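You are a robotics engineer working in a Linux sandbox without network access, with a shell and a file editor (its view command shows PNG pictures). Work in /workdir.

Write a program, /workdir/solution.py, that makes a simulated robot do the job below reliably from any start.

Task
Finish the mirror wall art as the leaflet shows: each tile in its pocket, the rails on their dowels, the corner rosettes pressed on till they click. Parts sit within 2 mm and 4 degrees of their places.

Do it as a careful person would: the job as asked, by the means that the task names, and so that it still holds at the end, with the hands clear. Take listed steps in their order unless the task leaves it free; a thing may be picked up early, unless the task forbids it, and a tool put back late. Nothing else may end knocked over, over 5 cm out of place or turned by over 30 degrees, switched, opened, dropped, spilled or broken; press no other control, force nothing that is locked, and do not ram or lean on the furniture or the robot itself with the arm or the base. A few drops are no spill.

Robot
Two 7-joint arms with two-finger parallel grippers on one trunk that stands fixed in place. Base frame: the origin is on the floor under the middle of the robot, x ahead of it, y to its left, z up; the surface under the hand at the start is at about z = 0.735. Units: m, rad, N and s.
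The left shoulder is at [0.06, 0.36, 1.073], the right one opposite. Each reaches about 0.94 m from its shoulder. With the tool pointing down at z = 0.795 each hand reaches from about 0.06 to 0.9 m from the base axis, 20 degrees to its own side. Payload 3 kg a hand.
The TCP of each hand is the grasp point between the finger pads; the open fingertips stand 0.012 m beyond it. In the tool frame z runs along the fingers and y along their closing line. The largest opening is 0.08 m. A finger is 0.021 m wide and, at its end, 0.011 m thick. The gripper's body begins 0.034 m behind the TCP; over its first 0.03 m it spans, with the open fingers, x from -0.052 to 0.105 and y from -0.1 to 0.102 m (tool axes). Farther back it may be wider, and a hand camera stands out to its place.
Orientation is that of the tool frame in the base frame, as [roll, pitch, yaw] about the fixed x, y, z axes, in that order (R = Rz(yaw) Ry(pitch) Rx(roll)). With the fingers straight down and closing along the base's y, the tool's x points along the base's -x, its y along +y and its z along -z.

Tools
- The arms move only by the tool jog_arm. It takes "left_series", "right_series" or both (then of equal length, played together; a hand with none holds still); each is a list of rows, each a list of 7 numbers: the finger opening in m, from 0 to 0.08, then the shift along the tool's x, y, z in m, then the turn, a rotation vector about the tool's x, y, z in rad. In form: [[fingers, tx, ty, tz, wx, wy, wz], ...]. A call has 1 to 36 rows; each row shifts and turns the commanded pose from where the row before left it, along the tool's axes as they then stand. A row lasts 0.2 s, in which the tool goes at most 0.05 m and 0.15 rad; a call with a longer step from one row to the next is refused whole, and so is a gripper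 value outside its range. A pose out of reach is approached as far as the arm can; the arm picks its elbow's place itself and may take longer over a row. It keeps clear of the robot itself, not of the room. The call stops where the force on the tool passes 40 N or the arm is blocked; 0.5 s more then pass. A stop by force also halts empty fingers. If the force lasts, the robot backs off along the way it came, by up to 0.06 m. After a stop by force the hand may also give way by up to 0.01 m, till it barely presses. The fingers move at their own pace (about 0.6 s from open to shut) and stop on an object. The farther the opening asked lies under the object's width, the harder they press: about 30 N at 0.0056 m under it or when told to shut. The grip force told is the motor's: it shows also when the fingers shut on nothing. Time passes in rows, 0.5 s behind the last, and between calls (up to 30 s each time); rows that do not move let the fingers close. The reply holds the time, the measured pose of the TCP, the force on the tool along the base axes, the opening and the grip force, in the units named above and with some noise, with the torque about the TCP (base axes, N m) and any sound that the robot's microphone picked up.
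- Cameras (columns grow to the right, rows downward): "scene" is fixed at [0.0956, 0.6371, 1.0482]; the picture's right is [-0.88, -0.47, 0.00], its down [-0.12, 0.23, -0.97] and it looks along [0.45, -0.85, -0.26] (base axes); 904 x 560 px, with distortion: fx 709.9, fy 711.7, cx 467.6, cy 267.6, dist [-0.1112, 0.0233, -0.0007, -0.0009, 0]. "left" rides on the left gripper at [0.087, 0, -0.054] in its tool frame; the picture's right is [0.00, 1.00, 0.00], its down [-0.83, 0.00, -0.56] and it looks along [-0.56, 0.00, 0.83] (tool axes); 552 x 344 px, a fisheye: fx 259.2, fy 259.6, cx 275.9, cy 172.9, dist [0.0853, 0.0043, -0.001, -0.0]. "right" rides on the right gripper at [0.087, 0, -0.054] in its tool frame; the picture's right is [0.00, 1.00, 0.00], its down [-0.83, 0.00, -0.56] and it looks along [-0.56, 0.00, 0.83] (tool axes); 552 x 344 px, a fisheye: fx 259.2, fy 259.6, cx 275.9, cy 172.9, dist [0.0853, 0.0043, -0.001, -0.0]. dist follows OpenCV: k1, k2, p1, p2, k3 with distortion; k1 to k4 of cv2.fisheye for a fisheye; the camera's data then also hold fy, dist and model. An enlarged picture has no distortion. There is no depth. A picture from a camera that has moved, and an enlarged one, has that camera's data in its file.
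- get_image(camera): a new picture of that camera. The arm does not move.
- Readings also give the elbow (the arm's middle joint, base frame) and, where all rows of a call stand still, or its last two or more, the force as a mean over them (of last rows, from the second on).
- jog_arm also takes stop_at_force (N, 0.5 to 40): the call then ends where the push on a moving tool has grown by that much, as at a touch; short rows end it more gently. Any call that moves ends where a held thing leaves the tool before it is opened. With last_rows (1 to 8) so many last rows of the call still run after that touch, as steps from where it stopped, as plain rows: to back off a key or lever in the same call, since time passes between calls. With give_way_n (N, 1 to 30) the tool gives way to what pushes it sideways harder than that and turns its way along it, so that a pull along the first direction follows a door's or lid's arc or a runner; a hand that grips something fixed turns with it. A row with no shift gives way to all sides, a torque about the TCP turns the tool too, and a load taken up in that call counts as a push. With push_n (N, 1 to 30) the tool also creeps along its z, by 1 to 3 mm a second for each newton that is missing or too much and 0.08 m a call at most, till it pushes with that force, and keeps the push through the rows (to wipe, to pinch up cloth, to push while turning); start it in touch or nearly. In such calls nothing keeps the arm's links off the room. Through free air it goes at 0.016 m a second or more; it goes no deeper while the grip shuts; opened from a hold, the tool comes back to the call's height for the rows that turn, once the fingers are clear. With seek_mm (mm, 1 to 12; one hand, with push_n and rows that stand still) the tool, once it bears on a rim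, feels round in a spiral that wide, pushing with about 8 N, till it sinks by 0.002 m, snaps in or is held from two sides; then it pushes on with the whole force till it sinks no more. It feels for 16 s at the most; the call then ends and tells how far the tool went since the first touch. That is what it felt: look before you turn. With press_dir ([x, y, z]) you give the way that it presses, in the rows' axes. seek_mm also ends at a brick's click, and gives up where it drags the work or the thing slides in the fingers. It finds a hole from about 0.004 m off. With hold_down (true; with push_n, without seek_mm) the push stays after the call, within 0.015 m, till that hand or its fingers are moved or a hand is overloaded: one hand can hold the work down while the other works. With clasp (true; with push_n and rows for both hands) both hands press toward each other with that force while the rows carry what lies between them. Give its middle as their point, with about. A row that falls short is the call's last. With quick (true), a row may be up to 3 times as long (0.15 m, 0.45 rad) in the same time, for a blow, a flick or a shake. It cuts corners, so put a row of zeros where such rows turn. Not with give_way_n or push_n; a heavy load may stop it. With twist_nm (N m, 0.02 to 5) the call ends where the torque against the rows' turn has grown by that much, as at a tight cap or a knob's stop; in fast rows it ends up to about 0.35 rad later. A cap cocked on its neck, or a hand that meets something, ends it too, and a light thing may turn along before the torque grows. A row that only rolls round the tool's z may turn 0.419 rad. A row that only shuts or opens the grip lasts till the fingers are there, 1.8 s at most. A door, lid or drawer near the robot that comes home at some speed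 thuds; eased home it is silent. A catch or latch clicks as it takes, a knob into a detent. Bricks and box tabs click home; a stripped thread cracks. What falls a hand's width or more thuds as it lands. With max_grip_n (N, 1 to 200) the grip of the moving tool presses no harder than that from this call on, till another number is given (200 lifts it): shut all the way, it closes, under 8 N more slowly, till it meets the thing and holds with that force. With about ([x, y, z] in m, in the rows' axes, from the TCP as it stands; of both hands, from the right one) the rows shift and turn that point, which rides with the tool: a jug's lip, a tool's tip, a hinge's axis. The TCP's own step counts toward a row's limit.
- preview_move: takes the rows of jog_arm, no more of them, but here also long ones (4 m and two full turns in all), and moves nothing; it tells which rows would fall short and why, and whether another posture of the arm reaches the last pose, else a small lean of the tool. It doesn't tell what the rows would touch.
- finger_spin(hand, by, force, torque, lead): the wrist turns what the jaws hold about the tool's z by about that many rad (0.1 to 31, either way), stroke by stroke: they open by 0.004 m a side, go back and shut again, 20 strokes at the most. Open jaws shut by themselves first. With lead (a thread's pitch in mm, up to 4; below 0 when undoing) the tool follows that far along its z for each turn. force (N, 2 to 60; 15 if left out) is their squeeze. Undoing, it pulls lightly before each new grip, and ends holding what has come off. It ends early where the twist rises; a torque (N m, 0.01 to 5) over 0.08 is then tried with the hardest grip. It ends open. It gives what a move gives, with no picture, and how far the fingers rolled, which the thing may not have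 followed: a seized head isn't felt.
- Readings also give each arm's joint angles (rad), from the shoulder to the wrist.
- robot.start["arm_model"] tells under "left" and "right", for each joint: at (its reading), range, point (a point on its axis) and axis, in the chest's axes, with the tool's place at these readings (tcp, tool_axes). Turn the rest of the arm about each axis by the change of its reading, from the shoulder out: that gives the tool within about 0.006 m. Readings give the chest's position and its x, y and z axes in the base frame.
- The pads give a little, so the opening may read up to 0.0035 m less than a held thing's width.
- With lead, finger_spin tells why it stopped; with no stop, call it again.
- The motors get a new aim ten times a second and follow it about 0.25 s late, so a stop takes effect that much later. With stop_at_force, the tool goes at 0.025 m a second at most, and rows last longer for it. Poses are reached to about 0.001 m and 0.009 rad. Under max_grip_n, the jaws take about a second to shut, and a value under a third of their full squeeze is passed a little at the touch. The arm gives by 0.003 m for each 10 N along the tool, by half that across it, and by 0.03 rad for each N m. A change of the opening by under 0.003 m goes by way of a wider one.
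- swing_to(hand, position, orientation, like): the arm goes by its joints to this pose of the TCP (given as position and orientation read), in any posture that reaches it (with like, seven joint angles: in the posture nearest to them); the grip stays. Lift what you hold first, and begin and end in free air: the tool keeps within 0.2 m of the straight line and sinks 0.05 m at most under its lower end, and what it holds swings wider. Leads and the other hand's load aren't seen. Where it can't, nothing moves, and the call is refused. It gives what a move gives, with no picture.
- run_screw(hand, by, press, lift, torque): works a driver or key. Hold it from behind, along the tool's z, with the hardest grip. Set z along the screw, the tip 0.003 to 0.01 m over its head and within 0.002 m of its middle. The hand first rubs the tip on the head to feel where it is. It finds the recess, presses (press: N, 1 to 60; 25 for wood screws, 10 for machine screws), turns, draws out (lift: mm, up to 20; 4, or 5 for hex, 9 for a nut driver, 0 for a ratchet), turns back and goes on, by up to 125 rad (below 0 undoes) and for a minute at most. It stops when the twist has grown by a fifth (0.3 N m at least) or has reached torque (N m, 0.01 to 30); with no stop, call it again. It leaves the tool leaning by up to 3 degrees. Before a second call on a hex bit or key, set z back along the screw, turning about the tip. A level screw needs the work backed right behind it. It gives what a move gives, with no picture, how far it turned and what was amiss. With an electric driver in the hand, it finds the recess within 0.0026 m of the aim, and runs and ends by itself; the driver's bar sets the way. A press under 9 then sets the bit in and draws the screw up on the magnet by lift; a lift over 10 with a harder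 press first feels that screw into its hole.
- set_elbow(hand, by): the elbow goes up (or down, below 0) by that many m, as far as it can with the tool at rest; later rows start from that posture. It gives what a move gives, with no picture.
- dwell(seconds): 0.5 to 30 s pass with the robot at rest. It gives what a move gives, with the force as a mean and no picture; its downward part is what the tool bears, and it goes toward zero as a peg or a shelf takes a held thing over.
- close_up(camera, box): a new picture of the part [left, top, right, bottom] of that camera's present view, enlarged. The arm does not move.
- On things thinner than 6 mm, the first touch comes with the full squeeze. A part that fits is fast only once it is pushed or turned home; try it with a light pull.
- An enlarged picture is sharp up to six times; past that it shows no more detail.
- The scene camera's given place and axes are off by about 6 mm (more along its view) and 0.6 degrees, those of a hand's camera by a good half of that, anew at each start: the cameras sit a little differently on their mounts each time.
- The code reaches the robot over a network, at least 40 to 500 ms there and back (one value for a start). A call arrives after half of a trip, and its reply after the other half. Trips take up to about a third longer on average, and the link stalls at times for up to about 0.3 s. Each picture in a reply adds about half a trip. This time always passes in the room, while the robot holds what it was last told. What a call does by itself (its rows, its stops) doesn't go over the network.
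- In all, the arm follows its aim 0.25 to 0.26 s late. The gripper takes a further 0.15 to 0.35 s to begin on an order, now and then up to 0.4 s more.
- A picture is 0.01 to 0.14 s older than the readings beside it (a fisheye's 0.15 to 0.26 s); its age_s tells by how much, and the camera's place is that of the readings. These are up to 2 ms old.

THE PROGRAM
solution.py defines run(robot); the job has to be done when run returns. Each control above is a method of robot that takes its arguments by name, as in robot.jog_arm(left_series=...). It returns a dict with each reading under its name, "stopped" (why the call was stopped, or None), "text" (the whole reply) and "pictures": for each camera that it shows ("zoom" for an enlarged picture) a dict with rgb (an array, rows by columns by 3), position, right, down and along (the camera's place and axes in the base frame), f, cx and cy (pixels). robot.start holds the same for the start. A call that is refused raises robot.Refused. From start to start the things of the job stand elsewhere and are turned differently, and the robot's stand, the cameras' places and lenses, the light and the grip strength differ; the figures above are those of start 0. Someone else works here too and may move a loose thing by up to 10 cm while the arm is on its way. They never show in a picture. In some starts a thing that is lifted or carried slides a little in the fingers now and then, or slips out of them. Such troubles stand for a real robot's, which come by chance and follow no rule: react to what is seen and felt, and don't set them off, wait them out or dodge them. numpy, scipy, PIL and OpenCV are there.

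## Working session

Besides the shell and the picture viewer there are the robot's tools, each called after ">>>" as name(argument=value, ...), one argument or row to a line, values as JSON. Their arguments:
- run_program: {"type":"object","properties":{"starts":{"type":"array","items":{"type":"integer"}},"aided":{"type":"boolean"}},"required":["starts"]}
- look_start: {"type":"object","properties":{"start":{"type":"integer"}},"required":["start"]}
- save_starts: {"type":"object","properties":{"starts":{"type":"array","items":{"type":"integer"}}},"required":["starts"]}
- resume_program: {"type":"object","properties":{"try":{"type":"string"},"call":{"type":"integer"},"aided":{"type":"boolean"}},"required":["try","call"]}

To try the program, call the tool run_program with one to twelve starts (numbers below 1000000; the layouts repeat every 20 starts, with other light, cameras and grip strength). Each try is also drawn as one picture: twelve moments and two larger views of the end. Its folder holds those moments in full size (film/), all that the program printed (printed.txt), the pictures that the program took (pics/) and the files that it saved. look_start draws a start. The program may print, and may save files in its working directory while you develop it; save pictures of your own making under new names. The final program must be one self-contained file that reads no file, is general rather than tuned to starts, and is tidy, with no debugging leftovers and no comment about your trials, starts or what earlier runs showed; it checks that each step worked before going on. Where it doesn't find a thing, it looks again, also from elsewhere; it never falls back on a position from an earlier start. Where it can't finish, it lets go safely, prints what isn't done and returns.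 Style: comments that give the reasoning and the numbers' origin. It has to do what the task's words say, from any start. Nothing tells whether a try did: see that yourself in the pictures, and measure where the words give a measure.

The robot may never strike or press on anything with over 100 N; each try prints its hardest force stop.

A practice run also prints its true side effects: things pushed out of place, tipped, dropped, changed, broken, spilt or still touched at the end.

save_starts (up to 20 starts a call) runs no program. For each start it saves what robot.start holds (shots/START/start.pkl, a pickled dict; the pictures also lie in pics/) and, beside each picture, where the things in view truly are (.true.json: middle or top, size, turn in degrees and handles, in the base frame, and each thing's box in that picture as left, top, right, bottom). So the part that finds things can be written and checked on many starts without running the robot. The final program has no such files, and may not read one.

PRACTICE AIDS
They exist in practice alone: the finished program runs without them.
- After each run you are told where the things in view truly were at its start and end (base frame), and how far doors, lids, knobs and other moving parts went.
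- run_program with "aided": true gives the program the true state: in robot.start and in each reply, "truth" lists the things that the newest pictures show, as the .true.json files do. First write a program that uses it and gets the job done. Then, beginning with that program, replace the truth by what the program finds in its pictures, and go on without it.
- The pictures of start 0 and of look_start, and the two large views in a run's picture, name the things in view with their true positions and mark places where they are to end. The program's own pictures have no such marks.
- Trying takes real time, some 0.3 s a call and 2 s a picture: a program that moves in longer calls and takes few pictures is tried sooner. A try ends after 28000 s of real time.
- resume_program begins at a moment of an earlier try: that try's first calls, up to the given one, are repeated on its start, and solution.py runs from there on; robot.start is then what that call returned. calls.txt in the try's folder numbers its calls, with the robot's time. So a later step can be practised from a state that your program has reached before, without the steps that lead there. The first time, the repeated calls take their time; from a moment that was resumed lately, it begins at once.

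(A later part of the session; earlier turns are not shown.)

```bash
cd /workdir; cat src/e_arm.py
```

```text
# ---------------------------------------------------------------- the arms

OPEN, TIP = 0.08, 12 * MM                          # widest opening; fingertips beyond the TCP
CRUISE = TABLE + 0.06                              # what is carried clears a rosette on the panel by 13 mm
DOWN = np.diag([-1.0, 1.0, -1.0])                  # fingers down, camera toward the robot
# The hand in the tool's frame, from the robot's description and the pictures of it.
HAND = [block((-0.028, 0.028), ys, (-0.105, -0.034)) for ys in ((-0.104, 0), (0, 0.104))] + [
    block((-0.052, 0), (-0.019, 0.019), (-0.08, -0.037)),                       # box opposite the camera
    Solid([(x, y, z) for y in (-0.016, 0.016)                                   # camera and its bracket
           for x, z in ((0.106, -0.066), (0.091, -0.046), (0.084, -0.081), (0.02, -0.055), (0.02, -0.105))]),
    block((-0.044, 0.044), (-0.09, 0.044), (-0.16, -0.105)),                    # flange
    column(ring(circle(0.07, 8), 0), -0.28, -0.16),                             # wrist
]


class Trouble(Exception):
    """A step did not go as planned, so the table has to be looked at anew."""


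def hand_solids(tool, opening):
    return [solid.at(tool) for solid in HAND + finger_solids(opening)]


def hand_pose(position, yaw, lean=(0, 0, 0)):
    """The tool pointing down, turned by yaw, then leaned by a level rotation vector."""
    return frame(position, turn(lean) @ turn(UP * yaw) @ DOWN)


def toward(bearing, angle):
    """The lean that points the fingers along a bearing."""
    return np.cross(heading(bearing), UP) * angle


def yaw_and_lean(pose):
    axis = np.cross(pose[:3, 2], UP)
    lean = axis / np.sinc(np.arccos(np.clip(-pose[2, 2], -1, 1)) / np.pi)
    return yaw_of(turn(-lean) @ pose[:3, :3] @ DOWN), lean


def camera_pose(target, distance, yaw, pitch):
    """The tool's pose at which its camera looks at a point from a distance; at pitch 0.6, straight down."""
    pose = hand_pose((0, 0, 0), yaw, toward(yaw + np.pi, pitch))
    return shifted(pose, target - carry(pose @ MOUNT, (0, 0, distance)))


def clearance(solids, obstacles, enough):
    """The least gap between two sets of solids, counted up to enough."""
    least, (lows, highs) = enough, np.array([other.box for other in obstacles]).swapaxes(0, 1)
    for solid in solids:
        for near in np.flatnonzero(np.maximum(lows - solid.box[1], solid.box[0] - highs).max(1) < least):
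            least = min(least, solid.gap(obstacles[near]))
    return least


class Linkage:
    """An arm's joints by the robot's description, to foresee where the elbow goes. It takes many postures at once."""

    def __init__(self, model, chest):
        self.points, self.axes, self.angles = np.add(model["point"], chest), np.array(model["axis"]), model["at"]
        self.lows, self.highs = np.transpose(model["range"])
        self.forward = np.sign((self.points[5] - self.points[3]) @ self.axes[4])       # the forearm's axis, toward the hand
        self.tool = frame(np.add(model["tcp"], chest), turn(turn_of(np.transpose(model["tool_axes"]))))

    def place(self, postures):
        """The tool's poses, and each joint's point and axis."""
        moves = np.tile(np.eye(4), (len(postures), 7, 1, 1))
        turns, shifts = moves[..., :3, :3], moves[..., :3, 3]
        turns[:] = turn(((postures - self.angles)[..., None] * self.axes).reshape(-1, 3)).reshape(turns.shape)
        shifts[:] = self.points - np.einsum("njab,jb->nja", turns, self.points)
        for joint in range(1, 7):
            moves[:, joint] = moves[:, joint - 1] @ moves[:, joint]
        points, axes = np.einsum("njab,sjb->snja", turns, [self.points, self.axes])
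        return moves[:, -1] @ self.tool, points + shifts, axes

    @staticmethod
    def errors(tools, goals):
        turns = Rotation.from_matrix(goals[..., :3, :3] @ tools[:, :3, :3].swapaxes(1, 2))
        return np.c_[goals[..., :3, 3] - tools[:, :3, 3], turns.as_rotvec()]

    def step(self, postures, goal):
        """The robot makes the least change of its joints; one that is at its limit leaves the work to the others."""
        tools, points, axes = self.place(postures)
        errors = self.errors(tools, goal)
        gains = np.concatenate([np.cross(axes, tools[:, None, :3, 3] - points), axes], -1)
        change, free = np.zeros(postures.shape), np.ones(postures.shape, bool)
        for _ in range(2):
            used, rest = gains * free[..., None], errors - np.einsum("njk,nj->nk", gains, change * ~free)
            solved = used @ np.linalg.solve(used.swapaxes(1, 2) @ used + 1e-4 * np.eye(6), rest[..., None])
            wanted = postures + change * ~free + solved[..., 0]
            change, free = wanted.clip(self.lows, self.highs) - postures, (self.lows < wanted) & (wanted < self.highs)
        return postures + change

    def play(self, postures, poses, obstacles):
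        """Leads the arm along poses from each of the postures; returns the least room that each has to spare.

        The links count as balls of 0.055 m radius: two at the elbow, and four along the forearm, which
        passes beside the wrist. They are to keep 0.01 m off things. A twisted upper arm and a joint near
        its limit count as little room, and a tool that falls short as none.
        """
        count, passed = len(postures), []
        for pose in poses:
            postures = self.step(self.step(postures, pose), pose)
            passed.append(postures)
        postures = np.concatenate(passed)
        tools, points, axes = self.place(postures)
        balls = np.array([points[:, 3] + side * axes[:, 3] for side in (-0.055, 0.055)] +
                         [points[:, 5] - back * self.forward * axes[:, 4] + side * axes[:, 5]
                          for back, side in ((0, 0), (0, 0.075), (0.1, 0.06), (0.24, 0))])
        gaps = np.min([solid.heights(balls).max(-1).min(0) for solid in obstacles], 0) - 0.065
        limits = np.minimum(postures - self.lows, self.highs - postures).min(1)
        misses = np.linalg.norm(self.errors(tools, np.repeat(poses, count, 0)) * np.repeat([1, 0.2], 3), axis=1)
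        twists = np.maximum(0.015, 0.1 - 0.05 * np.abs(postures[:, 2]))
        return np.min([gaps, twists, 6 * MM + 0.15 * limits - 2 * misses], 0).reshape(-1, count).min(0)


class Arm:
    """One arm: its newest readings, its moves, its camera, and the thing that it holds."""

    def __init__(self, robot, side):
        self.robot, self.side = robot, side
        self.linkage = Linkage(robot.start["arm_model"][side], robot.start["chest position"])
        self.shoulder = self.linkage.points[0]
        self.mirror = 1 if side == "right" else -1           # the left arm's angles are those of a mirror image
        # The last joint turns the tool about its z, which points down; this is its range as a yaw.
        self.yaws = np.sort(-self.mirror * np.array([self.linkage.lows[6], self.linkage.highs[6]]))
        self.mount, self.grip = MOUNT, OPEN
        self.load = self.held = None               # the thing in the hand, and its pose in the tool's frame
        self.clicked = False
        self.read(robot.start)
        self.lens = robot.start["pictures"][side]
        # A picture's own pose is steadier than a reading, but may sit a little off from it.
        self.offset = self.position - self.tool_of(self.lens)[:3, 3]

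    def read(self, reply):
        self.pose = frame(reply[self.side + "_position"],
                          Rotation.from_euler("xyz", reply[self.side + "_orientation"]).as_matrix())
        self.opening = reply[self.side + "_grip_width"]
        self.joints = np.array(reply[self.side + "_joint angles"])
        self.clicked |= "snap" in str(reply.get("heard"))

    @property
    def position(self):
        return self.pose[:3, 3]

    def bearing(self, point):
        return np.arctan2(*(point - self.shoulder)[1::-1])

    def wrist_yaw(self, pose):
        """The tool's yaw as the last joint has it, counted through that joint's range."""
        x, y, _ = (self.shoulder - pose[:3, 3]) @ pose[:3, :3]
        return wrap(np.arctan2(y, x) - self.yaws.mean()) + self.yaws.mean()

    def stretch(self, pose):
        """The distance from the shoulder to the point where the wrist's joints meet.

        By the arm's model that point is 0.207 m behind the TCP and 0.088 m to its side, toward the
        shoulder. The arm spans 0.213 m when folded and 0.719 m when stretched.
        """
        back = self.shoulder - carry(pose, (0, 0, -0.207))
        along = back @ pose[:3, 2]
        return np.hypot(along, np.sqrt(back @ back - along ** 2) - 0.088)

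    def strain(self, pose):
        """0 for a pose that is easily reached, 1 and more for one that is out of reach.

        The arm swings its elbow as it likes. That uses up to 0.5 rad of the last joint's range, and lets
        the hand come 0.04 m nearer than the folded arm spans. Near poses are hardest on the way down to them.
        """
        spare = np.abs(self.yaws - self.wrist_yaw(pose)).min()
        folded = self.stretch(shifted(pose, UP * max(0.0, CRUISE + 0.025 - pose[2, 3])))
        return max(0.0, (0.25 - folded) / 0.08, 1 - (0.707 - self.stretch(pose)) / 0.03, 1 - (spare - 0.1) / 0.6)

    def between(self, start, goal, step, swing):
        """Poses on the straight way to a goal, turning the way that the last joint allows."""
        (yaw, lean), (goal_yaw, goal_lean) = yaw_and_lean(start), yaw_and_lean(goal)
        by = wrap(goal_yaw - yaw)
        if abs(by) > 0.2:
            by += 2 * np.pi * np.round((self.wrist_yaw(goal) - self.wrist_yaw(start) - by) / (2 * np.pi))
        way = goal[:3, 3] - start[:3, 3]
        count = int(max(np.linalg.norm(way) / step, (abs(by) + np.linalg.norm(goal_lean - lean)) / swing)) + 1
        return [hand_pose(start[:3, 3] + way * share, yaw + by * share, lean + (goal_lean - lean) * share)
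                for share in np.arange(1, count + 1) / count]

    def along(self, way, step=0.03, swing=0.2):
        """Poses along a way, from its first one on."""
        return way[:1] + [pose for a, b in zip(way, way[1:]) for pose in self.between(a, b, step, swing)]

    def rows(self, goals, step=0.045, swing=0.14):
        """The rows that lead from the present pose through the goals."""
        poses = self.along([self.pose, *goals], step, swing)
        steps = [inverse(a) @ b for a, b in zip(poses, poses[1:])]
        return [[float(value) for value in (self.grip, *by[:3, 3], *turn_of(by))] for by in steps]

    def stage(self, like):
        """A pose in free air before the shoulder, with the wrist turned about as in another pose."""
        bearing = 0.25 * self.mirror
        yaw = np.clip(self.wrist_yaw(like), *(self.yaws + (0.9, -0.9)))
        return hand_pose(self.shoulder + 0.43 * heading(bearing) - 0.06 * UP, bearing + yaw)

    def postures(self, stage):
        """Ways to hold the tool at a stage, the one with the elbow on top first, then with it ever farther aside."""
        twists = np.outer(sorted(np.linspace(-0.2, 0.2, 21), key=abs), (-1, 0, 1, 0, 0, 0, 0))
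        postures = np.array([0.25, -0.3, 0, 2.5, 0, 0.9, -self.mirror * self.wrist_yaw(stage)])
        for _ in range(10):
            postures = self.linkage.step(postures + twists, stage)
        return self.linkage.step(self.linkage.step(postures, stage), stage)

    def can_follow(self, goals):
        """Asks the robot, which also knows where the arm would meet itself, and moves nothing for it."""
        finest = next(rows for scale in itertools.count(1) if len(rows := self.rows(goals, 0.045 * scale, 0.14 * scale)) <= 36)
        try:
            reply = self.robot.preview_move(**{self.side + "_series": finest})
        except self.robot.Refused:
            return False
        return not reply.get(self.side + " hand would fall short")

    def heed(self, reply, may_stop=False):
        """Takes in a move's reply; returns whether it was stopped. A stop that was not asked for is trouble."""
        self.read(reply)
        if self.load and self.opening < self.load.shape.width - 6 * MM:         # the pads give 3.5 mm at most
            name, self.load = self.load.shape.name, None
            raise Trouble(f"the {name} has slipped out of the hand")
        if reply["stopped"] and not may_stop:
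            raise Trouble(f"the {self.side} arm {reply['stopped']}")
        return bool(reply["stopped"])

    def jog(self, rows, **options):
        """Plays rows, 36 to a call; returns whether a touch has stopped them."""
        return any(self.heed(self.robot.jog_arm(**{self.side + "_series": rows[first:first + 36]}, **options),
                             "stop_at_force" in options) for first in range(0, len(rows), 36))

    def move(self, *goals, step=0.045, rest=2):
        """Goes through the goals. The arm runs 0.25 s late: a row of rest keeps it from cutting a corner."""
        self.jog(self.rows([goal for goal in goals for _ in range(2)] + [goals[-1]] * (rest - 1), step))

    def lower(self, depth, force, step=1 * MM):
        """Goes straight down, slowly; returns whether a touch ended it."""
        return self.jog(self.rows([shifted(self.pose, -UP * depth)], step), stop_at_force=force)

    def settle(self, goal):
        """The arm takes its aim in steps of 1 mm and 0.009 rad, so half a diagonal of that is the best to ask for."""
        for _ in range(4):
            error = inverse(self.pose) @ goal
            if np.linalg.norm(error[:2, 3]) < 0.7 * MM and abs(error[2, 3]) < 0.8 * MM and abs(turn_of(error)[2]) < 0.006:
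                return
            self.move(goal, rest=1)
        if np.linalg.norm(goal[:3, 3] - self.position) > 4 * MM:
            raise Trouble(f"the {self.side} arm falls short")

    def raise_elbow(self):
        self.heed(self.robot.set_elbow(hand=self.side, by=0.2))

    def swing(self, stage, posture):
        angles = Rotation.from_matrix(stage[:3, :3]).as_euler("xyz")
        try:
            self.heed(self.robot.swing_to(hand=self.side, position=stage[:3, 3].tolist(), orientation=angles.tolist(),
                                          like=posture.tolist()))
        except self.robot.Refused as refusal:
            raise Trouble(f"the {self.side} arm can't change its posture ({refusal})") from None

    def fingers(self, opening):
        self.grip = float(np.clip(opening, 0, OPEN))
        self.jog(self.rows([self.pose] * 3))

    @staticmethod
    def tool_of(picture):
        axes = turn(turn_of(np.column_stack([picture[key] for key in ("right", "down", "along")])))
        return frame(picture["position"], axes) @ inverse(MOUNT)

    def look(self, points=None):
        """An enlarged picture that holds these points, or the widest that is of use."""
        lens, box = self.lens, (126, 0, 426, 290)
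        if points is not None:
            seen = carry(inverse(self.pose @ self.mount), points)
            out = np.hypot(seen[:, 0], seen[:, 1]) + 1e-9
            angle = np.arctan2(out, seen[:, 2])
            radius = angle * np.polyval([*lens["dist"][3::-1], 1], angle ** 2)
            pixels = (lens["cx"], lens["cy"]) + lens["f"] * seen[:, :2] * (radius / out)[:, None]
            size = np.array(lens["rgb"].shape[1::-1]) - 1
            box = (*(pixels.min(0) - 2).clip(0, size - 20), *(pixels.max(0) + 2).clip(20, size))
        picture = self.robot.close_up(camera=self.side, box=[int(edge) for edge in box])["pictures"]["zoom"]
        return View(picture, shifted(self.tool_of(picture), self.offset), self.mount, self.opening)
```

```bash
cd /workdir; cat src/f_plan.py
```

```text
# ---------------------------------------------------------------- planning

HOVER = 0.03                                       # the last look before a grasp is from this far above it
# Fingertips above a part's foot: as low as the panel's face and the rails allow when the part is seated.
TIPS = {"tile": 6.2 * MM, "rail": 13 * MM, "rosette": 24 * MM}
SLIDING = 0.55                                     # friction of the parts on the table, felt while dragging one


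def tips_down(yaw, bearing, lean):
    """A leaning tool whose shut fingers have the middle of their lowest edge at the origin."""
    tool = hand_pose((0, 0, 0), yaw, toward(bearing, lean))
    tips = carry(tool, np.vstack([pad.corners for pad in finger_solids(0)[:2]]))
    return shifted(tool, -tips[tips[:, 2] < tips[:, 2].min() + 0.1 * MM].mean(0))


@functools.lru_cache
def grips(shape, ferrying):
    """The tool's poses in a part's frame, each with a cost. The fingers close across the parallel sides.

    For reach the hand may lean, best with the camera's side raised. A part that is only moved on the
    table may be taken lower down and at more of a slant.
    """
    yaws = np.arange(0, 2 * np.pi, np.pi if shape.period else np.pi / 8)
    alongs = {"tile": (5,), "rail": (12, 24, 45, 65) if ferrying else (12, 24), "rosette": ()}[shape.kind]
    leans = np.arange(-4, 7) / 8 if ferrying else (0, 0.25) if shape.kind == "tile" else (0, 0.25, 0.5)
    tips, found = 3 * MM if ferrying and shape.kind != "rosette" else TIPS[shape.kind], []
    for yaw, along, lean in itertools.product(yaws, [0, *alongs, *-np.array(alongs)], leans):
        tool = hand_pose((along * MM, 0, 0), yaw, toward(yaw + np.pi, lean))
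        tool = shifted(tool, UP * (tips - carry(tool, finger_solids(0)[0].corners)[:, 2].min()))
        if clearance([solid.at(tool) for solid in HAND], [shape.hull], 3 * MM) >= 3 * MM:
            found.append((3 * abs(along) * MM / shape.radius + (3 if shape.kind == "tile" else 1) * abs(lean), tool))
    return found


class Bench:
    """What is known of the table, and the ways to move in it. Nothing in here moves the robot."""

    def __init__(self, arms):
        self.arms = arms
        self.pillars = [column(arm.shoulder + ring(circle(0.08, 8), 0), 0, arm.shoulder[2] + 0.07) for arm in arms]
        self.room = self.panel = None
        self.things, self.filled = [], []

    def fixtures(self):
        return [self.room.wall] + self.room.leaflets + self.pillars

    def loose(self, but=None):
        return [thing.solid for thing in self.things if thing is not but]

    def built(self):
        """The panel and the parts on it."""
        return ([solid.at(self.panel) for solid in PANEL.solids] +
                [seat.shape.hull.at(self.panel @ seat.pose) for seat in self.filled])

    def obstacles(self, but=None):
        return self.fixtures() + self.loose(but) + self.built() + [self.room.slab]

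    def margin(self, solids, obstacles):
        """The room to spare, up to 4 mm. The arm is good to 1.5 mm; wall and leaflets are known to 3 mm."""
        return min(clearance(solids, self.fixtures(), 8.5 * MM) - 3 * MM, clearance(solids, obstacles, 5.5 * MM)) - 1.5 * MM

    def route(self, arm, start, goal, thing=None, held=None):
        """Up, across and down, or None if there is no room. The hand turns on the way, or else at a place
        where it can: at either end, in the open, or drawn back from between the leaflets."""
        body, obstacles = HAND + finger_solids(OPEN) + ([thing.shape.hull.at(held)] if thing else []), self.obstacles(thing)

        def room(poses):
            return min(clearance([solid.at(pose) for solid in body], obstacles, 0.012) for pose in poses)

        ends = first, last = [shifted(pose, UP * max(0.0, CRUISE - min(solid.at(pose).box[0][2] for solid in body)))
                              for pose in (start, goal)]
        height, strain = max(first[2, 3], last[2, 3]), max(0.1, *map(arm.strain, ends))
        places = [last[:3, 3], first[:3, 3], (first + last)[:3, 3] / 2, (0.42, -0.2, height + 0.03)]
        places += [end[:3, 3] - 0.2 * heading(bearing) for end in ends if end[0, 3] > 0.5 for bearing in (0, 0.35, -0.35)]
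        best, chosen, most = -np.inf, None, room(ends)
        for stops in [[]] + [[frame((*place[:2], max(height, place[2])), end[:3, :3]) for end in ends] for place in places]:
            poses = arm.along([first, *stops, last])
            spare = room(poses)
            score = spare - 0.016 * np.clip(max(map(arm.strain, poses)) - strain, 0, 0.5)
            if spare > min(4 * MM, most - 1 * MM) and score > best + 1 * MM:
                best, chosen = score, [first, *stops, last, goal]
            if best >= most:
                break
        return chosen

    def retreat(self, arm, pose):
        """The way from a pose back to the stage, where the arm can change its posture."""
        return self.route(arm, pose, arm.stage(pose))

    def leeway(self, arm, way, postures=None):
        """The room that the arm's links have to spare on a way: from its present posture, or from each of others."""
        if postures is None:
            return self.leeway(arm, [arm.pose, *way], arm.joints[None])[0]
        return arm.linkage.play(postures, arm.along(way), self.obstacles(arm.load))

    def vantages(self, arm, target, radius, yaw=None):
        """Poses from which the camera has a thing of this size in sight, the nearest and steepest first."""
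        yaw, obstacles = arm.bearing(target) if yaw is None else yaw, self.obstacles()
        for farther, (by, pitch) in itertools.product((0, 0.06, 0.14), (
                (0, 0.3), (0.6, 0.1), (-0.6, 0.1), (0, 0.0), (1.3, 0.1), (-1.3, 0.1), (0, 0.65), (0, -0.25),
                (2.2, 0.0), (0, 1.0), (1.0, 1.0))):
            pose = camera_pose(target, 0.15 + radius + farther, yaw + by, pitch)
            if arm.strain(pose) < 0.1 and clearance(hand_solids(pose, OPEN), obstacles, 0.015) >= 0.015:
                yield pose

    def picks(self, arm, thing, pose, ferrying=False):
        """The ways to take a thing that stands at a pose, as (cost, grip, opening), the best first."""
        found, obstacles = [], self.obstacles(thing)
        for cost, grip in grips(thing.shape, ferrying):
            strain = arm.strain(pose @ grip)
            for spare in (12 * MM, 6 * MM, 4 * MM) if strain < 1 else ():
                opening = thing.shape.width + spare
                margin = self.margin(hand_solids(pose @ grip, opening), obstacles)
                if margin > 0:
                    found.append((cost + strain - (margin + spare / 3) / (4 * MM), grip, opening))
                    break
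        return sorted(found, key=lambda item: item[0])

    def onto_seats(self, arm, thing, pose):
        """The ways from a pose straight to an empty seat, as (cost, grip, opening, goal, seat), the best first."""
        shape, ways, obstacles = thing.shape, [], self.loose(thing) + [self.room.slab]
        seats = [seat for seat in SEATS if seat.shape is shape and seat not in self.filled]
        for (cost, grip, opening), seat, yaw in itertools.product(
                self.picks(arm, thing, pose), seats, np.arange(0, 6.28, shape.period or np.pi / 4)):
            goal = self.panel @ seat.pose @ flat(0, 0, yaw, 0)
            strain, turning = arm.strain(goal @ grip), abs(arm.wrist_yaw(goal @ grip) - arm.wrist_yaw(pose @ grip))
            if strain < 1:
                ways.append((cost + strain + 0.1 * turning, grip, opening, goal, seat))
        found = []
        for cost, grip, opening, goal, seat in sorted(ways, key=lambda item: item[0]):
            margin = self.margin(hand_solids(goal @ grip, shape.width + 5 * MM), obstacles)
            if margin > 0:
                found.append((cost - margin / (4 * MM), grip, opening, goal, seat))
            if len(found) >= 12:
                break
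        return sorted(found, key=lambda item: item[0])

    def on_table(self, thing, pose):
        """Whether the thing would stand well within the table's edges and off everything else."""
        hull = thing.shape.hull.at(pose)
        return (self.room.has(self.room.inland, carry(pose, 0.7 * thing.shape.corners)).all() and
                clearance([hull], self.fixtures() + self.loose(thing) + self.built(), 0.012) >= 0.012)

    def handy(self, thing, pose):
        """Whether from there one of the arms takes the thing to a seat with ease."""
        return self.on_table(thing, pose) and any(max(arm.strain(pose @ grip), arm.strain(goal @ grip)) < 0.3 for arm in self.arms
                                                  for _, grip, _, goal, _ in self.onto_seats(arm, thing, pose))

    def onto_table(self, arm, thing):
        """The ways to stand a thing at a handy place, the nearest first; they have no seat themselves."""
        picks, obstacles = self.picks(arm, thing, thing.pose, True)[:4], self.obstacles(thing)
        spots = [thing.pose[:2, 3], *itertools.product(np.arange(0.26, 0.68, 0.04), np.arange(-0.5, 0.25, 0.04))]
        yaws = yaw_of(thing.pose) + np.array([0, 1, -1, 2, -2, 3, -3, 4]) * np.pi / 4
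        for spot, yaw in itertools.product(sorted(spots, key=lambda spot: apart(spot, thing.spot)), yaws) if picks else ():
            goal = flat(*spot, yaw)
            if not self.on_table(thing, goal):
                continue
            ways = [(cost, grip, opening, goal, None) for cost, grip, opening in picks if arm.strain(goal @ grip) < 0.3
                    and self.margin(hand_solids(goal @ grip, opening), obstacles) > 0]
            if ways and self.handy(thing, goal):
                yield ways[0]

    def touches(self, arm, thing, way, lean):
        """The ways to set the fingertips' lowest edge to a thing for a pull, as (tool, opening).

        Shut fingers press on the top, behind its middle, since the table's friction tips it forward.
        A rail is too narrow for that: it is pulled slantwise, or else open fingers hook behind it.
        Leaning by over 0.8 rad the fingers slide on a top, so they then bear on the bevel behind it.
        """
        shape, opening = thing.shape, 0.0
        top = carry(thing.pose, UP * shape.height)
        if shape.kind == "rail":
            share = np.sin(way - yaw_of(thing.pose))
            back = yaw_of(thing.pose) - np.sign(share) * np.pi / 2
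            behind = SLIDING * shape.height * abs(share) - 4.5 * MM        # the force's line stays well within the foot
            edge = top + heading(back) * behind if lean < 0.8 else top + heading(back) * 7.5 * MM - UP * 1.5 * MM
            spots = [edge + thing.pose[:3, 0] * along for along in (0, 0.04, -0.04, 0.065, -0.065)]
            if abs(share) > 0.9:
                spots, opening = [top + heading(back) * by - UP * 7 * MM for by in (12 * MM, 9.5 * MM) if lean < 1], 0.03
            tools = [tips_down(yaw, back, lean) for yaw in (back, back + np.pi)]
        else:
            spots = [top - heading(way) * (4 * MM if shape.kind == "tile" else 7 * MM)]
            tools = [tips_down(yaw, yaw + quarter * np.pi / 2, lean)
                     for quarter in (2, 0, 1, 3) for yaw in arm.bearing(top) + np.arange(24) * np.pi / 12]
        tools = [shifted(tool, spot) for spot in spots for tool in tools]
        return [(tool, opening) for tool in tools if self.can_pull(arm, thing, tool, opening)]

    def can_pull(self, arm, thing, tool, opening):
        """A pull is a last resort, so the hand may pass 2.5 mm from the wall and 5 mm from loose things,
        and the fingers 1 mm nearer still."""
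        solids = [solid.at(tool) for solid in HAND + finger_solids(opening, -1 * MM)]
        return (arm.strain(tool) < 1 and self.margin(solids, self.obstacles(thing)) > -2 * MM and
                clearance(solids, self.loose(thing) + self.built(), 5 * MM) >= 5 * MM)

    def drags(self, arm, thing):
        """Ways to pull a thing toward the open, as (tool, opening, shift).

        First come those to a handy place, then those to where it can be grasped, then any that gains ground.
        A thing that has to be pulled again is tried with another lean.
        """
        shape, pose, obstacles = thing.shape, thing.pose, self.fixtures() + self.loose(thing) + self.built()
        inward = (0.45, -0.15, TABLE) - pose[:3, 3]
        pulls = itertools.product(np.arange(16) * np.pi / 8, (0.1, 0.075, 0.05, 0.03))
        leans = 0.2, 0.45, 0.1, 0.3, 0.6, 0.7
        if shape.kind == "rail":
            inward, leans = pose[:3, 1] * (pose[:3, 1] @ inward), (0.3, 0.5, 0.7, 0.85, 0.95, 1.05)
            # Pressing fingers slide off the narrow top when they have gone about 20 mm across.
            pulls = [(yaw_of(pose) + side * np.radians(angle), length) for side in (1, -1) for angle, length in (
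                (90, 0.1), (90, 0.075), (90, 0.05), (90, 0.03), (35, 0.04), (145, 0.04), (15, 0.075), (165, 0.075))]
        pulls = sorted(pulls, key=lambda pull: -pull[1] * heading(pull[0]) @ inward)
        touches = functools.cache(functools.partial(self.touches, arm, thing))

        def steps(way, length):
            return np.outer(np.arange(length, 0.005, -0.01), heading(way))

        @functools.cache
        def rank(way, length):
            end = shifted(pose, length * heading(way))
            if clearance([shape.hull.at(shifted(pose, step)) for step in steps(way, length)], obstacles, 4 * MM) < 4 * MM:
                return None
            if self.handy(thing, end):
                return 0
            if heading(way) @ inward <= 0 or end[0, 3] < self.room.front + 0.025:
                return None
            return 1 if any(self.picks(hand, thing, end, True) for hand in self.arms) else 2

        for best, (way, length), lean in itertools.product(range(3), pulls, np.roll(leans, -thing.moves)):
            for tool, opening in touches(way, lean) if rank(way, length) == best else ():
                if all(self.can_pull(arm, thing, shifted(tool, step), opening) for step in steps(way, length)):
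                    yield tool, opening, length * heading(way)
                    break
```

```bash
cd /workdir; cat src/g_job.py
```

```text
# ---------------------------------------------------------------- the job

AMPLE = 0.025                                      # room for the links that covers the errors of the arm's model
ROOMY = 0.016                                      # more room than a twisted or a folded arm counts as having
PANEL_FOUND = 0.58                                 # the panel matches by 0.65 to 0.95, a wrong pose by 0.55 at most


def around(pose, half_x, half_y, z=0.0):
    """The corners of a patch to take a picture of."""
    return carry(pose, ring(rectangle(half_x, half_y), z))


class Job(Bench):
    """Each part is set by the hand that does it more easily; the other is parked meanwhile."""

    def __init__(self, robot):
        super().__init__([Arm(robot, "right"), Arm(robot, "left")])
        self.working, self.surveys = self.arms[1], 0
        self.open_seat = None                      # a seat that has been worked on but not yet been checked

    # ---- getting about

    def in_turn(self):
        return sorted(self.arms, key=lambda arm: arm is not self.working)

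    def turn_to(self, arm):
        if arm is not self.working:
            self.park(self.working)
            self.working = arm

    def park(self, arm):
        """On its own side, and higher than the other arm's wrist comes."""
        self.travel(arm, hand_pose((0.42, -0.4 * arm.mirror, 1.3), 0))

    def prepare(self, arm, goal, onward=(), need=0.0):
        """Gets the empty arm into a posture that leads to a goal and onward with the leeway needed, if there is one.

        The arm lets its elbow drift as it moves, and the wall may be only 0.23 m beside the shoulder.
        """
        way, stage, posture = self.route(arm, arm.pose, goal), arm.stage(goal), None
        leeway = self.leeway(arm, [*way, *onward]) if way else -1.0
        way = leeway < (AMPLE if onward else need) and self.route(arm, stage, goal)
        if way:
            postures = arm.postures(stage)
            leeways = self.leeway(arm, [stage, *way, *onward], postures).clip(None, 2 * AMPLE)
            if leeways.max() > (leeway + 3 * MM if leeway > need else need):
                leeway, posture = leeways.max(), postures[leeways.argmax()]
        if leeway > need:
            self.turn_to(arm)
        if posture is not None:
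            self.follow(arm, arm.stage(arm.pose))
            arm.swing(stage, posture)
        return leeway > need

    def follow(self, arm, goal, rest=2):
        """Goes the route to a goal. If a link would come too near to something, the elbow is raised when the hand is up."""
        way = self.route(arm, arm.pose, goal, arm.load, arm.held)
        if not way:
            raise Trouble(f"the {arm.side} hand finds no way")
        if self.leeway(arm, way) < -5 * MM:
            arm.move(way[0])
            arm.raise_elbow()
        arm.move(*way, rest=rest)

    def travel(self, arm, goal, rest=2):
        self.turn_to(arm)
        if self.room is None:                      # nothing is known yet, but the hands start high above it all
            return arm.move(goal, rest=rest)
        if not arm.load and not self.prepare(arm, goal):
            raise Trouble(f"the {arm.side} arm finds no way")
        self.follow(arm, goal, rest)

    def can_do(self, arm, goal, onward, need):
        """Makes the arm ready to go to a goal and onward, if it can do that and also get away again."""
        back = onward is not None and self.retreat(arm, [goal, *onward][-1])
        return bool(back and self.prepare(arm, goal, onward + back, need) and
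                    arm.can_follow(self.route(arm, arm.pose, goal) + onward + back[:1]))

    def look_at(self, pose, radius, skip, yaw=None):
        """A picture of the patch round a pose, if a hand gets there; with skip, from another place than before."""
        for need, arm in itertools.product((ROOMY, 0.0), self.in_turn()):
            poses = list(itertools.islice(self.vantages(arm, pose[:3, 3], radius, yaw), skip + 4))
            for vantage in poses[skip:] + poses[:skip]:
                if self.can_do(arm, vantage, [], need):
                    arm.grip = OPEN
                    self.travel(arm, vantage, rest=3)
                    return arm.look(carry(pose, ring(circle(radius, 8), 0.01)))
        return None

    def look_at_panel(self, pose, radius, skip, yaw):
        view = self.look_at(pose, radius, skip, yaw)
        if view is None:
            raise Trouble("there is no place to look at the panel from")
        return view

    # ---- finding things

    def survey(self):
        """Looks over the whole table from six places, a little others each time, and finds all that is on it."""
        arm, views = self.arms[0], []
        arm.grip, off = OPEN, 0.015 * (heading(0.8 + 2.4 * self.surveys) - heading(0.8))      # never farther out
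        self.surveys += 1
        for x, pitch, ys in ((0.52, 0.1, (-0.41, -0.16, 0.14)), (0.38, 0.38, (0.14, -0.16, -0.41))):
            for y in ys:
                pose = hand_pose((0, 0, 0), 0, toward(np.pi, pitch))
                self.travel(arm, shifted(pose, off + (x, y, 1.16) - carry(pose, MOUNT[:3, 3])), rest=3)
                views.append(arm.look())
        self.room = Room(views)
        known, self.panel = self.panel, self.room.panel_guess()
        self.room.find_leaflets(self.panel)
        self.find_panel([self.panel, self.panel @ flat(0, 0, np.pi, 0)] + ([] if known is None else [known]))
        if arm.mount is MOUNT:
            self.calibrate(arm)
            for view in views:
                view.mount = arm.mount
            self.room = Room(views)
        self.room.find_leaflets(self.panel)
        if self.arms[1].mount is MOUNT:
            self.calibrate(self.arms[1])
        if self.open_seat:
            self.check()
        self.things = find_things(views, self.room, panel_with(self.filled), self.panel, self.wanted())

    def wanted(self):
        return [shape for shape in SHAPES if any(seat.shape is shape and seat not in self.filled for seat in SEATS)]

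    def find_panel(self, guesses):
        """Its outline is the same when turned by a half; only the pockets tell which way round it lies."""
        for skip in range(3):
            view = self.look_at_panel(self.panel, 0.17, skip, 0.0)
            spread = sliding(0.01, 0.05, 0.01, 0.02) if view.mount is MOUNT else sliding(0.01, 0.05)
            pose, match = max((fit_pose(view, panel_with(self.filled), guess, spread, sliding(0.015, 0.04, 1.6 * spread[2]))
                               for guess in guesses), key=lambda fit: fit[1])
            if match > PANEL_FOUND:
                self.panel = flat(*pose[:2, 3], yaw_of(pose))
                return
        raise Trouble("the panel is not found")

    def calibrate(self, arm):
        """Finds how the camera really sits on a hand, from four views of the panel at several yaws and pitches.

        The first arm's views also fix the panel's pose; the second then needs less variety.
        """
        target, sightings, known = self.panel[:3, 3] + UP * 0.02, [], arm is not self.arms[0]
        for by, pitch, distance in ((1.2, 0.1, 0.26), (-0.3, 0.1, 0.22), (0, 0.55, 0.3), (-1.5, 0.45, 0.26),
                                    (-0.7, 0.0, 0.3), (0.6, 0.0, 0.3), (0, 0.25, 0.26), (0, -0.15, 0.28)):
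            vantage = camera_pose(target, distance, arm.bearing(target) + by * arm.mirror, pitch)
            if len(sightings) < 4 and arm.strain(vantage) < 0.5 and self.can_do(arm, vantage, [], 0.0):
                self.travel(arm, vantage, rest=4)
                view = arm.look(around(self.panel, 0.135, 0.1, 0.02))
                pose, match = fit_pose(view, PANEL, self.panel, sliding(0.01, 0.05, 0.01, 0.02), sliding(0.015, 0.03, 0.016))
                sightings += [(view, pose)] * (match > PANEL_FOUND)
        mount, panel, error = calibrate(sightings, self.panel, known)
        if len(sightings) < 3 - known or error > 0.8:              # good views agree within 0.2 pixels
            raise Trouble(f"the {arm.side} camera's views of the panel do not agree")
        arm.mount, self.panel = mount, panel

    def track_panel(self, view, covers=()):
        """The panel is light and slides under a part that is led in, so each picture of it corrects its pose.

        Shadows beside the tiles can mimic a shift of 3 mm, so a large one has to fit clearly better.
        """
        model, covers = panel_with(self.filled), view.fingers() + list(covers)
        pose, match = fit_pose(view, model, self.panel, sliding(0.5 * MM, 0.003), (), covers)
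        slid, better = fit_pose(view, model, self.panel, sliding(2 * MM, 0.01), sliding(4 * MM, 0.015), covers)
        if better > match + 0.08:
            pose, match = slid, better
        if match < PANEL_FOUND - 0.12:             # from so near, few of its edges are in sight, and those in shadow
            raise Trouble("the panel has moved")
        self.panel = pose

    def inspect(self, thing):
        """Settles by a close look what a thing is and where it stands."""
        shapes = [shape for shape in self.wanted() if (shape.kind == "rail") == thing.is_rail]
        spot = thing.pose[:3, 3] if thing.match > GOOD else np.array([*thing.spot[:2], TABLE])
        view = self.look_at(frame(spot), (0.14 if thing.is_rail else 0.06) + thing.doubt / 2, thing.looks)
        if view is None:
            guesses = []
        elif thing.is_rail:
            guesses = identify(view, shapes, spot, 0.028 + thing.doubt, yaw_of(thing.pose), 0.12 + 6 * thing.doubt)
        else:
            guesses = identify(view, shapes, spot, 0.014 + thing.doubt)
        thing.looks += 1
        if guesses and guesses[0][0] > GOOD:
            thing.guesses, (thing.match, thing.shape, pose) = guesses, guesses[0]
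            thing.stands_at(pose)
            thing.settled = len(guesses) < 2 or thing.match > guesses[1][0] + 0.05 or thing.looks > 2
        elif thing.looks > 1 and thing.match > GOOD + 0.1:
            raise Trouble(f"the {thing.shape.name} has been moved")
        elif thing.looks > 1:
            thing.guesses, thing.shape, thing.settled = [], None, True

    def candidates(self, seats):
        """The things that belong in these seats, one by one. Rails lie in a row toward the wall and go from its open end."""
        needed, left = [seat.shape for seat in seats], list(self.things)
        rails = needed[0].kind == "rail"

        def promise(thing):
            if thing.settled or thing.is_rail != rails:
                return thing.match * (thing.shape in needed)
            # Glare may have hidden a thing's shape, but nothing that lies among our parts is left out.
            guesses = [match - 2 * (thing.match - match) for match, shape, _ in thing.guesses if shape in needed]
            return max([match for match in guesses if match > GOOD - 0.1] + [0.01 / apart(thing.spot, self.panel[:3, 3])])

        while needed and any(map(promise, left)):
            thing = max(filter(promise, left), key=lambda thing: min(promise(thing), GOOD) + 0.01 * (thing.spot[1] if rails else promise(thing)))
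            if thing.settled:
                left.remove(thing)
                needed.remove(thing.shape)
                yield thing
            else:
                self.inspect(thing)

    # ---- handling

    def rehearse(self, thing, ways, need):
        """The first of the best few ways that its arm can really follow; that arm is made ready for it."""
        for arm, (_, grip, opening, goal, seat) in itertools.islice(ways, 16):
            pick = thing.pose @ grip
            if self.can_do(arm, pick, self.route(arm, pick, goal @ grip, thing, inverse(grip)), need):
                return arm, grip, opening, goal, seat
        return None

    def take(self, arm, thing, grip, opening):
        shape, arm.grip = thing.shape, opening
        self.travel(arm, shifted(thing.pose @ grip, UP * HOVER), rest=3)
        view = arm.look(around(thing.pose, min(shape.radius, 0.07) + 0.015, 0.045, 0.01))
        # From here a rail's ends are out of sight, so the close look's value along it stands.
        free = np.array([shape.kind != "rail", 1, 0, 0, 0, bool(shape.period) / shape.radius])
        pose, match = fit_pose(view, shape, thing.pose, 2 * MM * free, 4 * MM * free)
        if match < GOOD:
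            raise Trouble(f"the {shape.name} has been moved")
        thing.stands_at(pose)
        arm.move(shifted(pose @ grip, UP * (HOVER - 8 * MM)))
        arm.settle(shifted(pose @ grip, UP * (HOVER - 8 * MM)))
        self.grasp(arm, thing, pose, grip)

    def grasp(self, arm, thing, pose, grip):
        """From right above it, takes hold of a thing that stands at a pose."""
        shape = thing.shape
        if arm.lower(arm.position[2] - (pose @ grip)[2, 3], 6, 3 * MM):
            raise Trouble(f"something is in the way of the fingers at the {shape.name}")
        arm.settle(pose @ grip)
        arm.fingers(0)
        if abs(arm.opening - shape.width + 1.5 * MM) > 2.5 * MM:   # the pads give about 1.5 mm
            raise Trouble(f"the fingers have missed the {shape.name}")
        # The fingers centre the part between them and square it; along them it stays where it stood.
        arm.load, arm.held = thing, inverse(grip)
        arm.held[[0, 2], 3] = (inverse(arm.pose) @ pose)[[0, 2], 3]

    def look_in_hand(self, arm, touched=False):
        """A picture past the held part; corrects the part's pose if it has slid between the pads.

        One picture tells a slide along the fingers poorly from a slide across them, so the height
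        is freed only if the part has clearly moved, and stays as it is if a touch has given it.
        """
        shape, view = arm.load.shape, arm.look()
        square = flat(0, 0, 0 if shape.period else yaw_and_lean(inverse(arm.held))[0], 0)      # x along the pads
        pose, along = view.tool @ arm.held @ square, shape.name != "long rail"                 # its ends are out of sight
        fit, match = fit_pose(view, shape, pose, [2 * MM * along, 0.2 * MM, 0, 0, 0, 0.003], [3 * MM * along, 0, 0, 0, 0, 0])
        if touched or apart(fit[:3, 3], pose[:3, 3]) > 0.8 * MM or match < 0.7:
            free = np.array([along, 0, not touched, 0, 15, 0])
            slid, better = fit_pose(view, shape, pose, 3 * MM * free + [0, 0.2 * MM, 0.5 * MM, 0, 0, 0.003], 8 * MM * free)
            fit = slid if better > match + 0.03 else fit
        arm.held = inverse(view.tool) @ fit @ inverse(square)
        return view

    def let_go(self, arm):
        """Opens by 2 mm a side, which is what the next row of tiles leaves, and rises."""
        arm.load = None
        arm.fingers(arm.opening + 5.5 * MM)
        arm.move(shifted(arm.pose, UP * HOVER), step=0.015, rest=1)

    def set_down(self, arm, goal):
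        """Stands the held thing on the table."""
        self.travel(arm, shifted(goal @ inverse(arm.held), UP * 0.02))
        arm.lower(0.026, 4, 3 * MM)
        arm.load.moved_to(goal, 5 * MM)
        self.let_go(arm)

    def drag(self, arm, thing, tool, opening, shift):
        arm.grip = opening
        self.travel(arm, shifted(tool, UP * 0.015))
        arm.settle(shifted(tool, UP * 0.015))
        if opening:
            arm.lower(0.015, 3)
            arm.jog(arm.rows([shifted(arm.pose, shift)], 4 * MM), stop_at_force=12)
            arm.move(shifted(arm.pose, -0.05 * shift), step=4 * MM, rest=1)       # off the rail, not to lift its edge
        elif arm.lower(0.02, 2) and abs(arm.position[2] - tool[2, 3]) < 4 * MM:
            # The arm's steps make the push waver by 3 N, so it takes about 10 N to keep a steady hold.
            start, down = arm.pose, [float(value) for value in -arm.pose[2, :3]]
            arm.jog(arm.rows([start] * 4 + [shifted(start, shift)], 4 * MM), push_n=10, press_dir=down)
        else:
            raise Trouble(f"the fingers have missed the {thing.shape.name}")
        share = 0.5 if thing.is_rail and not opening else 0.9      # fingers soon slide off a rail's narrow top
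        thing.moved_to(shifted(thing.pose, share * shift), (1 - share) * np.linalg.norm(shift))
        arm.move(shifted(arm.pose, UP * 0.02), step=5 * MM)

    def bring_near(self, thing, need):
        """Moves a thing that can't go straight to its seat, by a grasp or else by a pull; returns whether it could."""
        for arm in self.in_turn():
            way = self.rehearse(thing, zip(itertools.repeat(arm), self.onto_table(arm, thing)), need)
            if way:
                self.take(arm, thing, *way[1:3])
                self.set_down(arm, way[3])
                return True
        for arm in self.in_turn():
            for tool, opening, shift in itertools.islice(self.drags(arm, thing), 40):
                if self.can_do(arm, tool, [shifted(tool, shift)], need):
                    self.drag(arm, thing, tool, opening, shift)
                    return True
        return False

    def insert(self, arm, seat, goal):
        """Leads the held part into its seat and lets go. Its bevel takes up 2 mm; where that is not
        enough, the touch gives its true height, and a new picture then gives its place."""
        shape, rests = seat.shape, RESTS[seat.shape.kind]
        place, arm.clicked = inverse(self.panel) @ goal, False
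        self.travel(arm, shifted(goal @ inverse(arm.held), UP * (CRUISE - 0.01 - goal[2, 3])), rest=3)
        view = self.look_in_hand(arm)
        self.track_panel(view, [shape.hull.at(view.tool @ arm.held)])
        self.open_seat = seat
        for x, y in ((0, 0), (0, 0), (2, 0), (-2, 0), (0, 1.5), (0, -1.5), (4, 0), (-4, 0), (6.5, 0), (-6.5, 0)):
            goal = self.panel @ place
            above = goal @ flat(x * MM, y * MM, 0, rests[-1] + 2.5 * MM) @ inverse(arm.held)
            if not arm.jog(arm.rows([above], 5 * MM), stop_at_force=6):
                arm.settle(above)
            elif arm.position[2] > above[2, 3] + 5 * MM:
                raise Trouble(f"something lies on the seat of the {shape.name}")
            if self.push_home(arm, seat, goal):
                return
            # It has come to rest above its seat, sunk in by about half its bevel.
            pose = arm.pose @ arm.held
            error = min(goal[2, 3] + np.array(rests) - 0.8 * MM - pose[2, 3], key=abs)
            arm.held = inverse(arm.pose) @ shifted(pose, UP * error)
            arm.move(shifted(arm.pose, UP * 8 * MM), step=4 * MM, rest=3)
            view = self.look_in_hand(arm, touched=True)
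            self.track_panel(view, [shape.hull.at(view.tool @ arm.held)])
        raise Trouble(f"the {shape.name} does not go in")

    def push_home(self, arm, seat, goal):
        """Lowers the held part with a light hand; returns whether it went in."""
        entry = RESTS[seat.shape.kind][0]

        def left():
            return (arm.pose @ arm.held)[2, 3] - goal[2, 3]

        # A bevel that leads the part aside may stop the first, lightest push.
        for force in (4, 7):
            if left() > 1.2 * MM:
                arm.lower(left() + (0.5 * MM if seat.shape.kind != "rosette" else 0), force)
        if seat.shape.kind == "rosette":           # it clicks at about 6 N, 1 mm above its seat
            for force in (12, 20, 30):
                if left() < entry / 2 and not arm.clicked:
                    arm.lower(left() + force * 0.3 * MM, force)
            return arm.clicked or left() < 2 * MM
        # A tile that has slid down between the pads ends as high as one on the rim, so the picture decides.
        return left() < 0.45 * entry or (seat.shape.kind == "tile" and self.sits(arm.look(), seat))

    def sits(self, view, seat):
        """Whether the picture shows the part in its seat. One that rides high looks shifted by nearly as much."""
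        shape, pose = seat.shape, self.panel @ seat.pose
        covers = view.fingers() + [solid.at(self.panel) for solid in panel_with(set(self.filled) - {seat}).solids]
        swing = bool(shape.period) / shape.radius
        fit, match = fit_pose(view, shape, pose, sliding(2 * MM, 2 * MM * swing), sliding(4 * MM, 3 * MM * swing), covers)
        return match > GOOD and np.linalg.norm(carry(fit, shape.corners) - carry(pose, shape.corners), axis=1).max() < 1.7 * MM

    def check(self, clicked=False):
        """Looks at the seat last worked on, a rail's from the side; returns whether its part is in it."""
        seat, shape = self.open_seat, self.open_seat.shape
        for skip in range(3):
            pose = self.panel @ seat.pose
            yaw = wrap(2 * yaw_of(pose) + np.pi) / 2 if shape.kind == "rail" else yaw_and_lean(self.working.pose)[0]
            view = self.look_at_panel(pose, max(0.09, shape.radius + 0.02), skip, yaw)
            self.track_panel(view, [shape.hull.at(pose)])
            if clicked or self.sits(view, seat):
                self.filled.append(seat)
                break
        self.open_seat = None
        return seat in self.filled

    def mount_next(self):
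        """Puts one more part of the leaflet's present step in place, or else brings one nearer.

        A cramped arm is used only if moving the part does not help.
        """
        empty, awkward = [seat for seat in SEATS if seat not in self.filled], []
        for thing in self.candidates([seat for seat in empty if seat.step == empty[0].step]):
            if self.mount(thing, ROOMY if thing.moves < 2 else 0.0):
                return
            awkward.append(thing)
        for act, need in ((self.bring_near, ROOMY), (self.mount, 0.0), (self.bring_near, 0.0)):
            if any(act(thing, need) for thing in awkward):
                return
        raise Trouble(f"no part for step {empty[0].step} is " + ("within reach" if awkward else "found"))

    def mount(self, thing, need):
        """Takes a thing straight to its seat; returns whether an arm has a way for that."""
        ways = [(arm, way) for arm in self.arms for way in self.onto_seats(arm, thing, thing.pose)[:8]]
        way = self.rehearse(thing, sorted(ways, key=lambda item: item[1][0] + 0.4 * (item[0] is not self.working)), need)
        if not way:
            return False
        arm, grip, opening, goal, seat = way
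        self.take(arm, thing, grip, opening)
        self.insert(arm, seat, goal)
        left_at, clicked = arm.pose, arm.clicked
        self.let_go(arm)
        self.things.remove(thing)
        if self.check(clicked):
            return True
        # It rides high, or it is not the part it seemed to be: it is taken out just as it was left.
        arm.grip = thing.shape.width + 6 * MM
        self.travel(arm, shifted(left_at, UP * HOVER))
        arm.settle(shifted(left_at, UP * HOVER))
        self.grasp(arm, thing, left_at @ inverse(grip), grip)
        raise Trouble(f"the {seat.shape.name} is not in its seat")

    def free_hands(self):
        """Stands what a hand holds back where it came from, and takes the hand up."""
        arm = self.working
        if arm.load:
            try:
                self.set_down(arm, arm.load.pose)
            except Trouble:
                if arm.load:                       # there is no way back, so it is put down where the hand is
                    arm.lower(arm.position[2] - TABLE, 4, 3 * MM)
                    self.let_go(arm)
        if arm.position[2] < CRUISE + 0.03:
            arm.grip = max(arm.grip, arm.opening + 5.5 * MM) if arm.opening > 5 * MM else arm.grip
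            arm.fingers(arm.grip)
            arm.move(shifted(arm.pose, UP * 0.05), step=0.01)

    def work(self):
        """Follows the leaflet step by step. After any trouble the table is surveyed anew."""
        known, setbacks = False, 0
        while len(self.filled) < len(SEATS) and setbacks < 12:
            try:
                if not known:
                    self.free_hands()
                    self.survey()
                    known = True
                else:
                    done = len(self.filled)
                    self.mount_next()
                    setbacks = 0 if len(self.filled) > done else setbacks + 1
            except Trouble as trouble:
                print(f"Looking again: {trouble}.")
                known, setbacks = False, setbacks + 2


def run(robot):
    job = Job(robot)
    try:
        job.work()
    except robot.Refused as refusal:
        print("The robot refused a call:", refusal)
    try:
        job.free_hands()
        job.park(job.working)
    except (Trouble, robot.Refused) as trouble:
        print("While clearing the hands:", trouble)
    missing = [seat.shape.name for seat in SEATS if seat not in job.filled]
    print("Not done: " + ", ".join(missing) if missing else "The wall art is finished.")
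```

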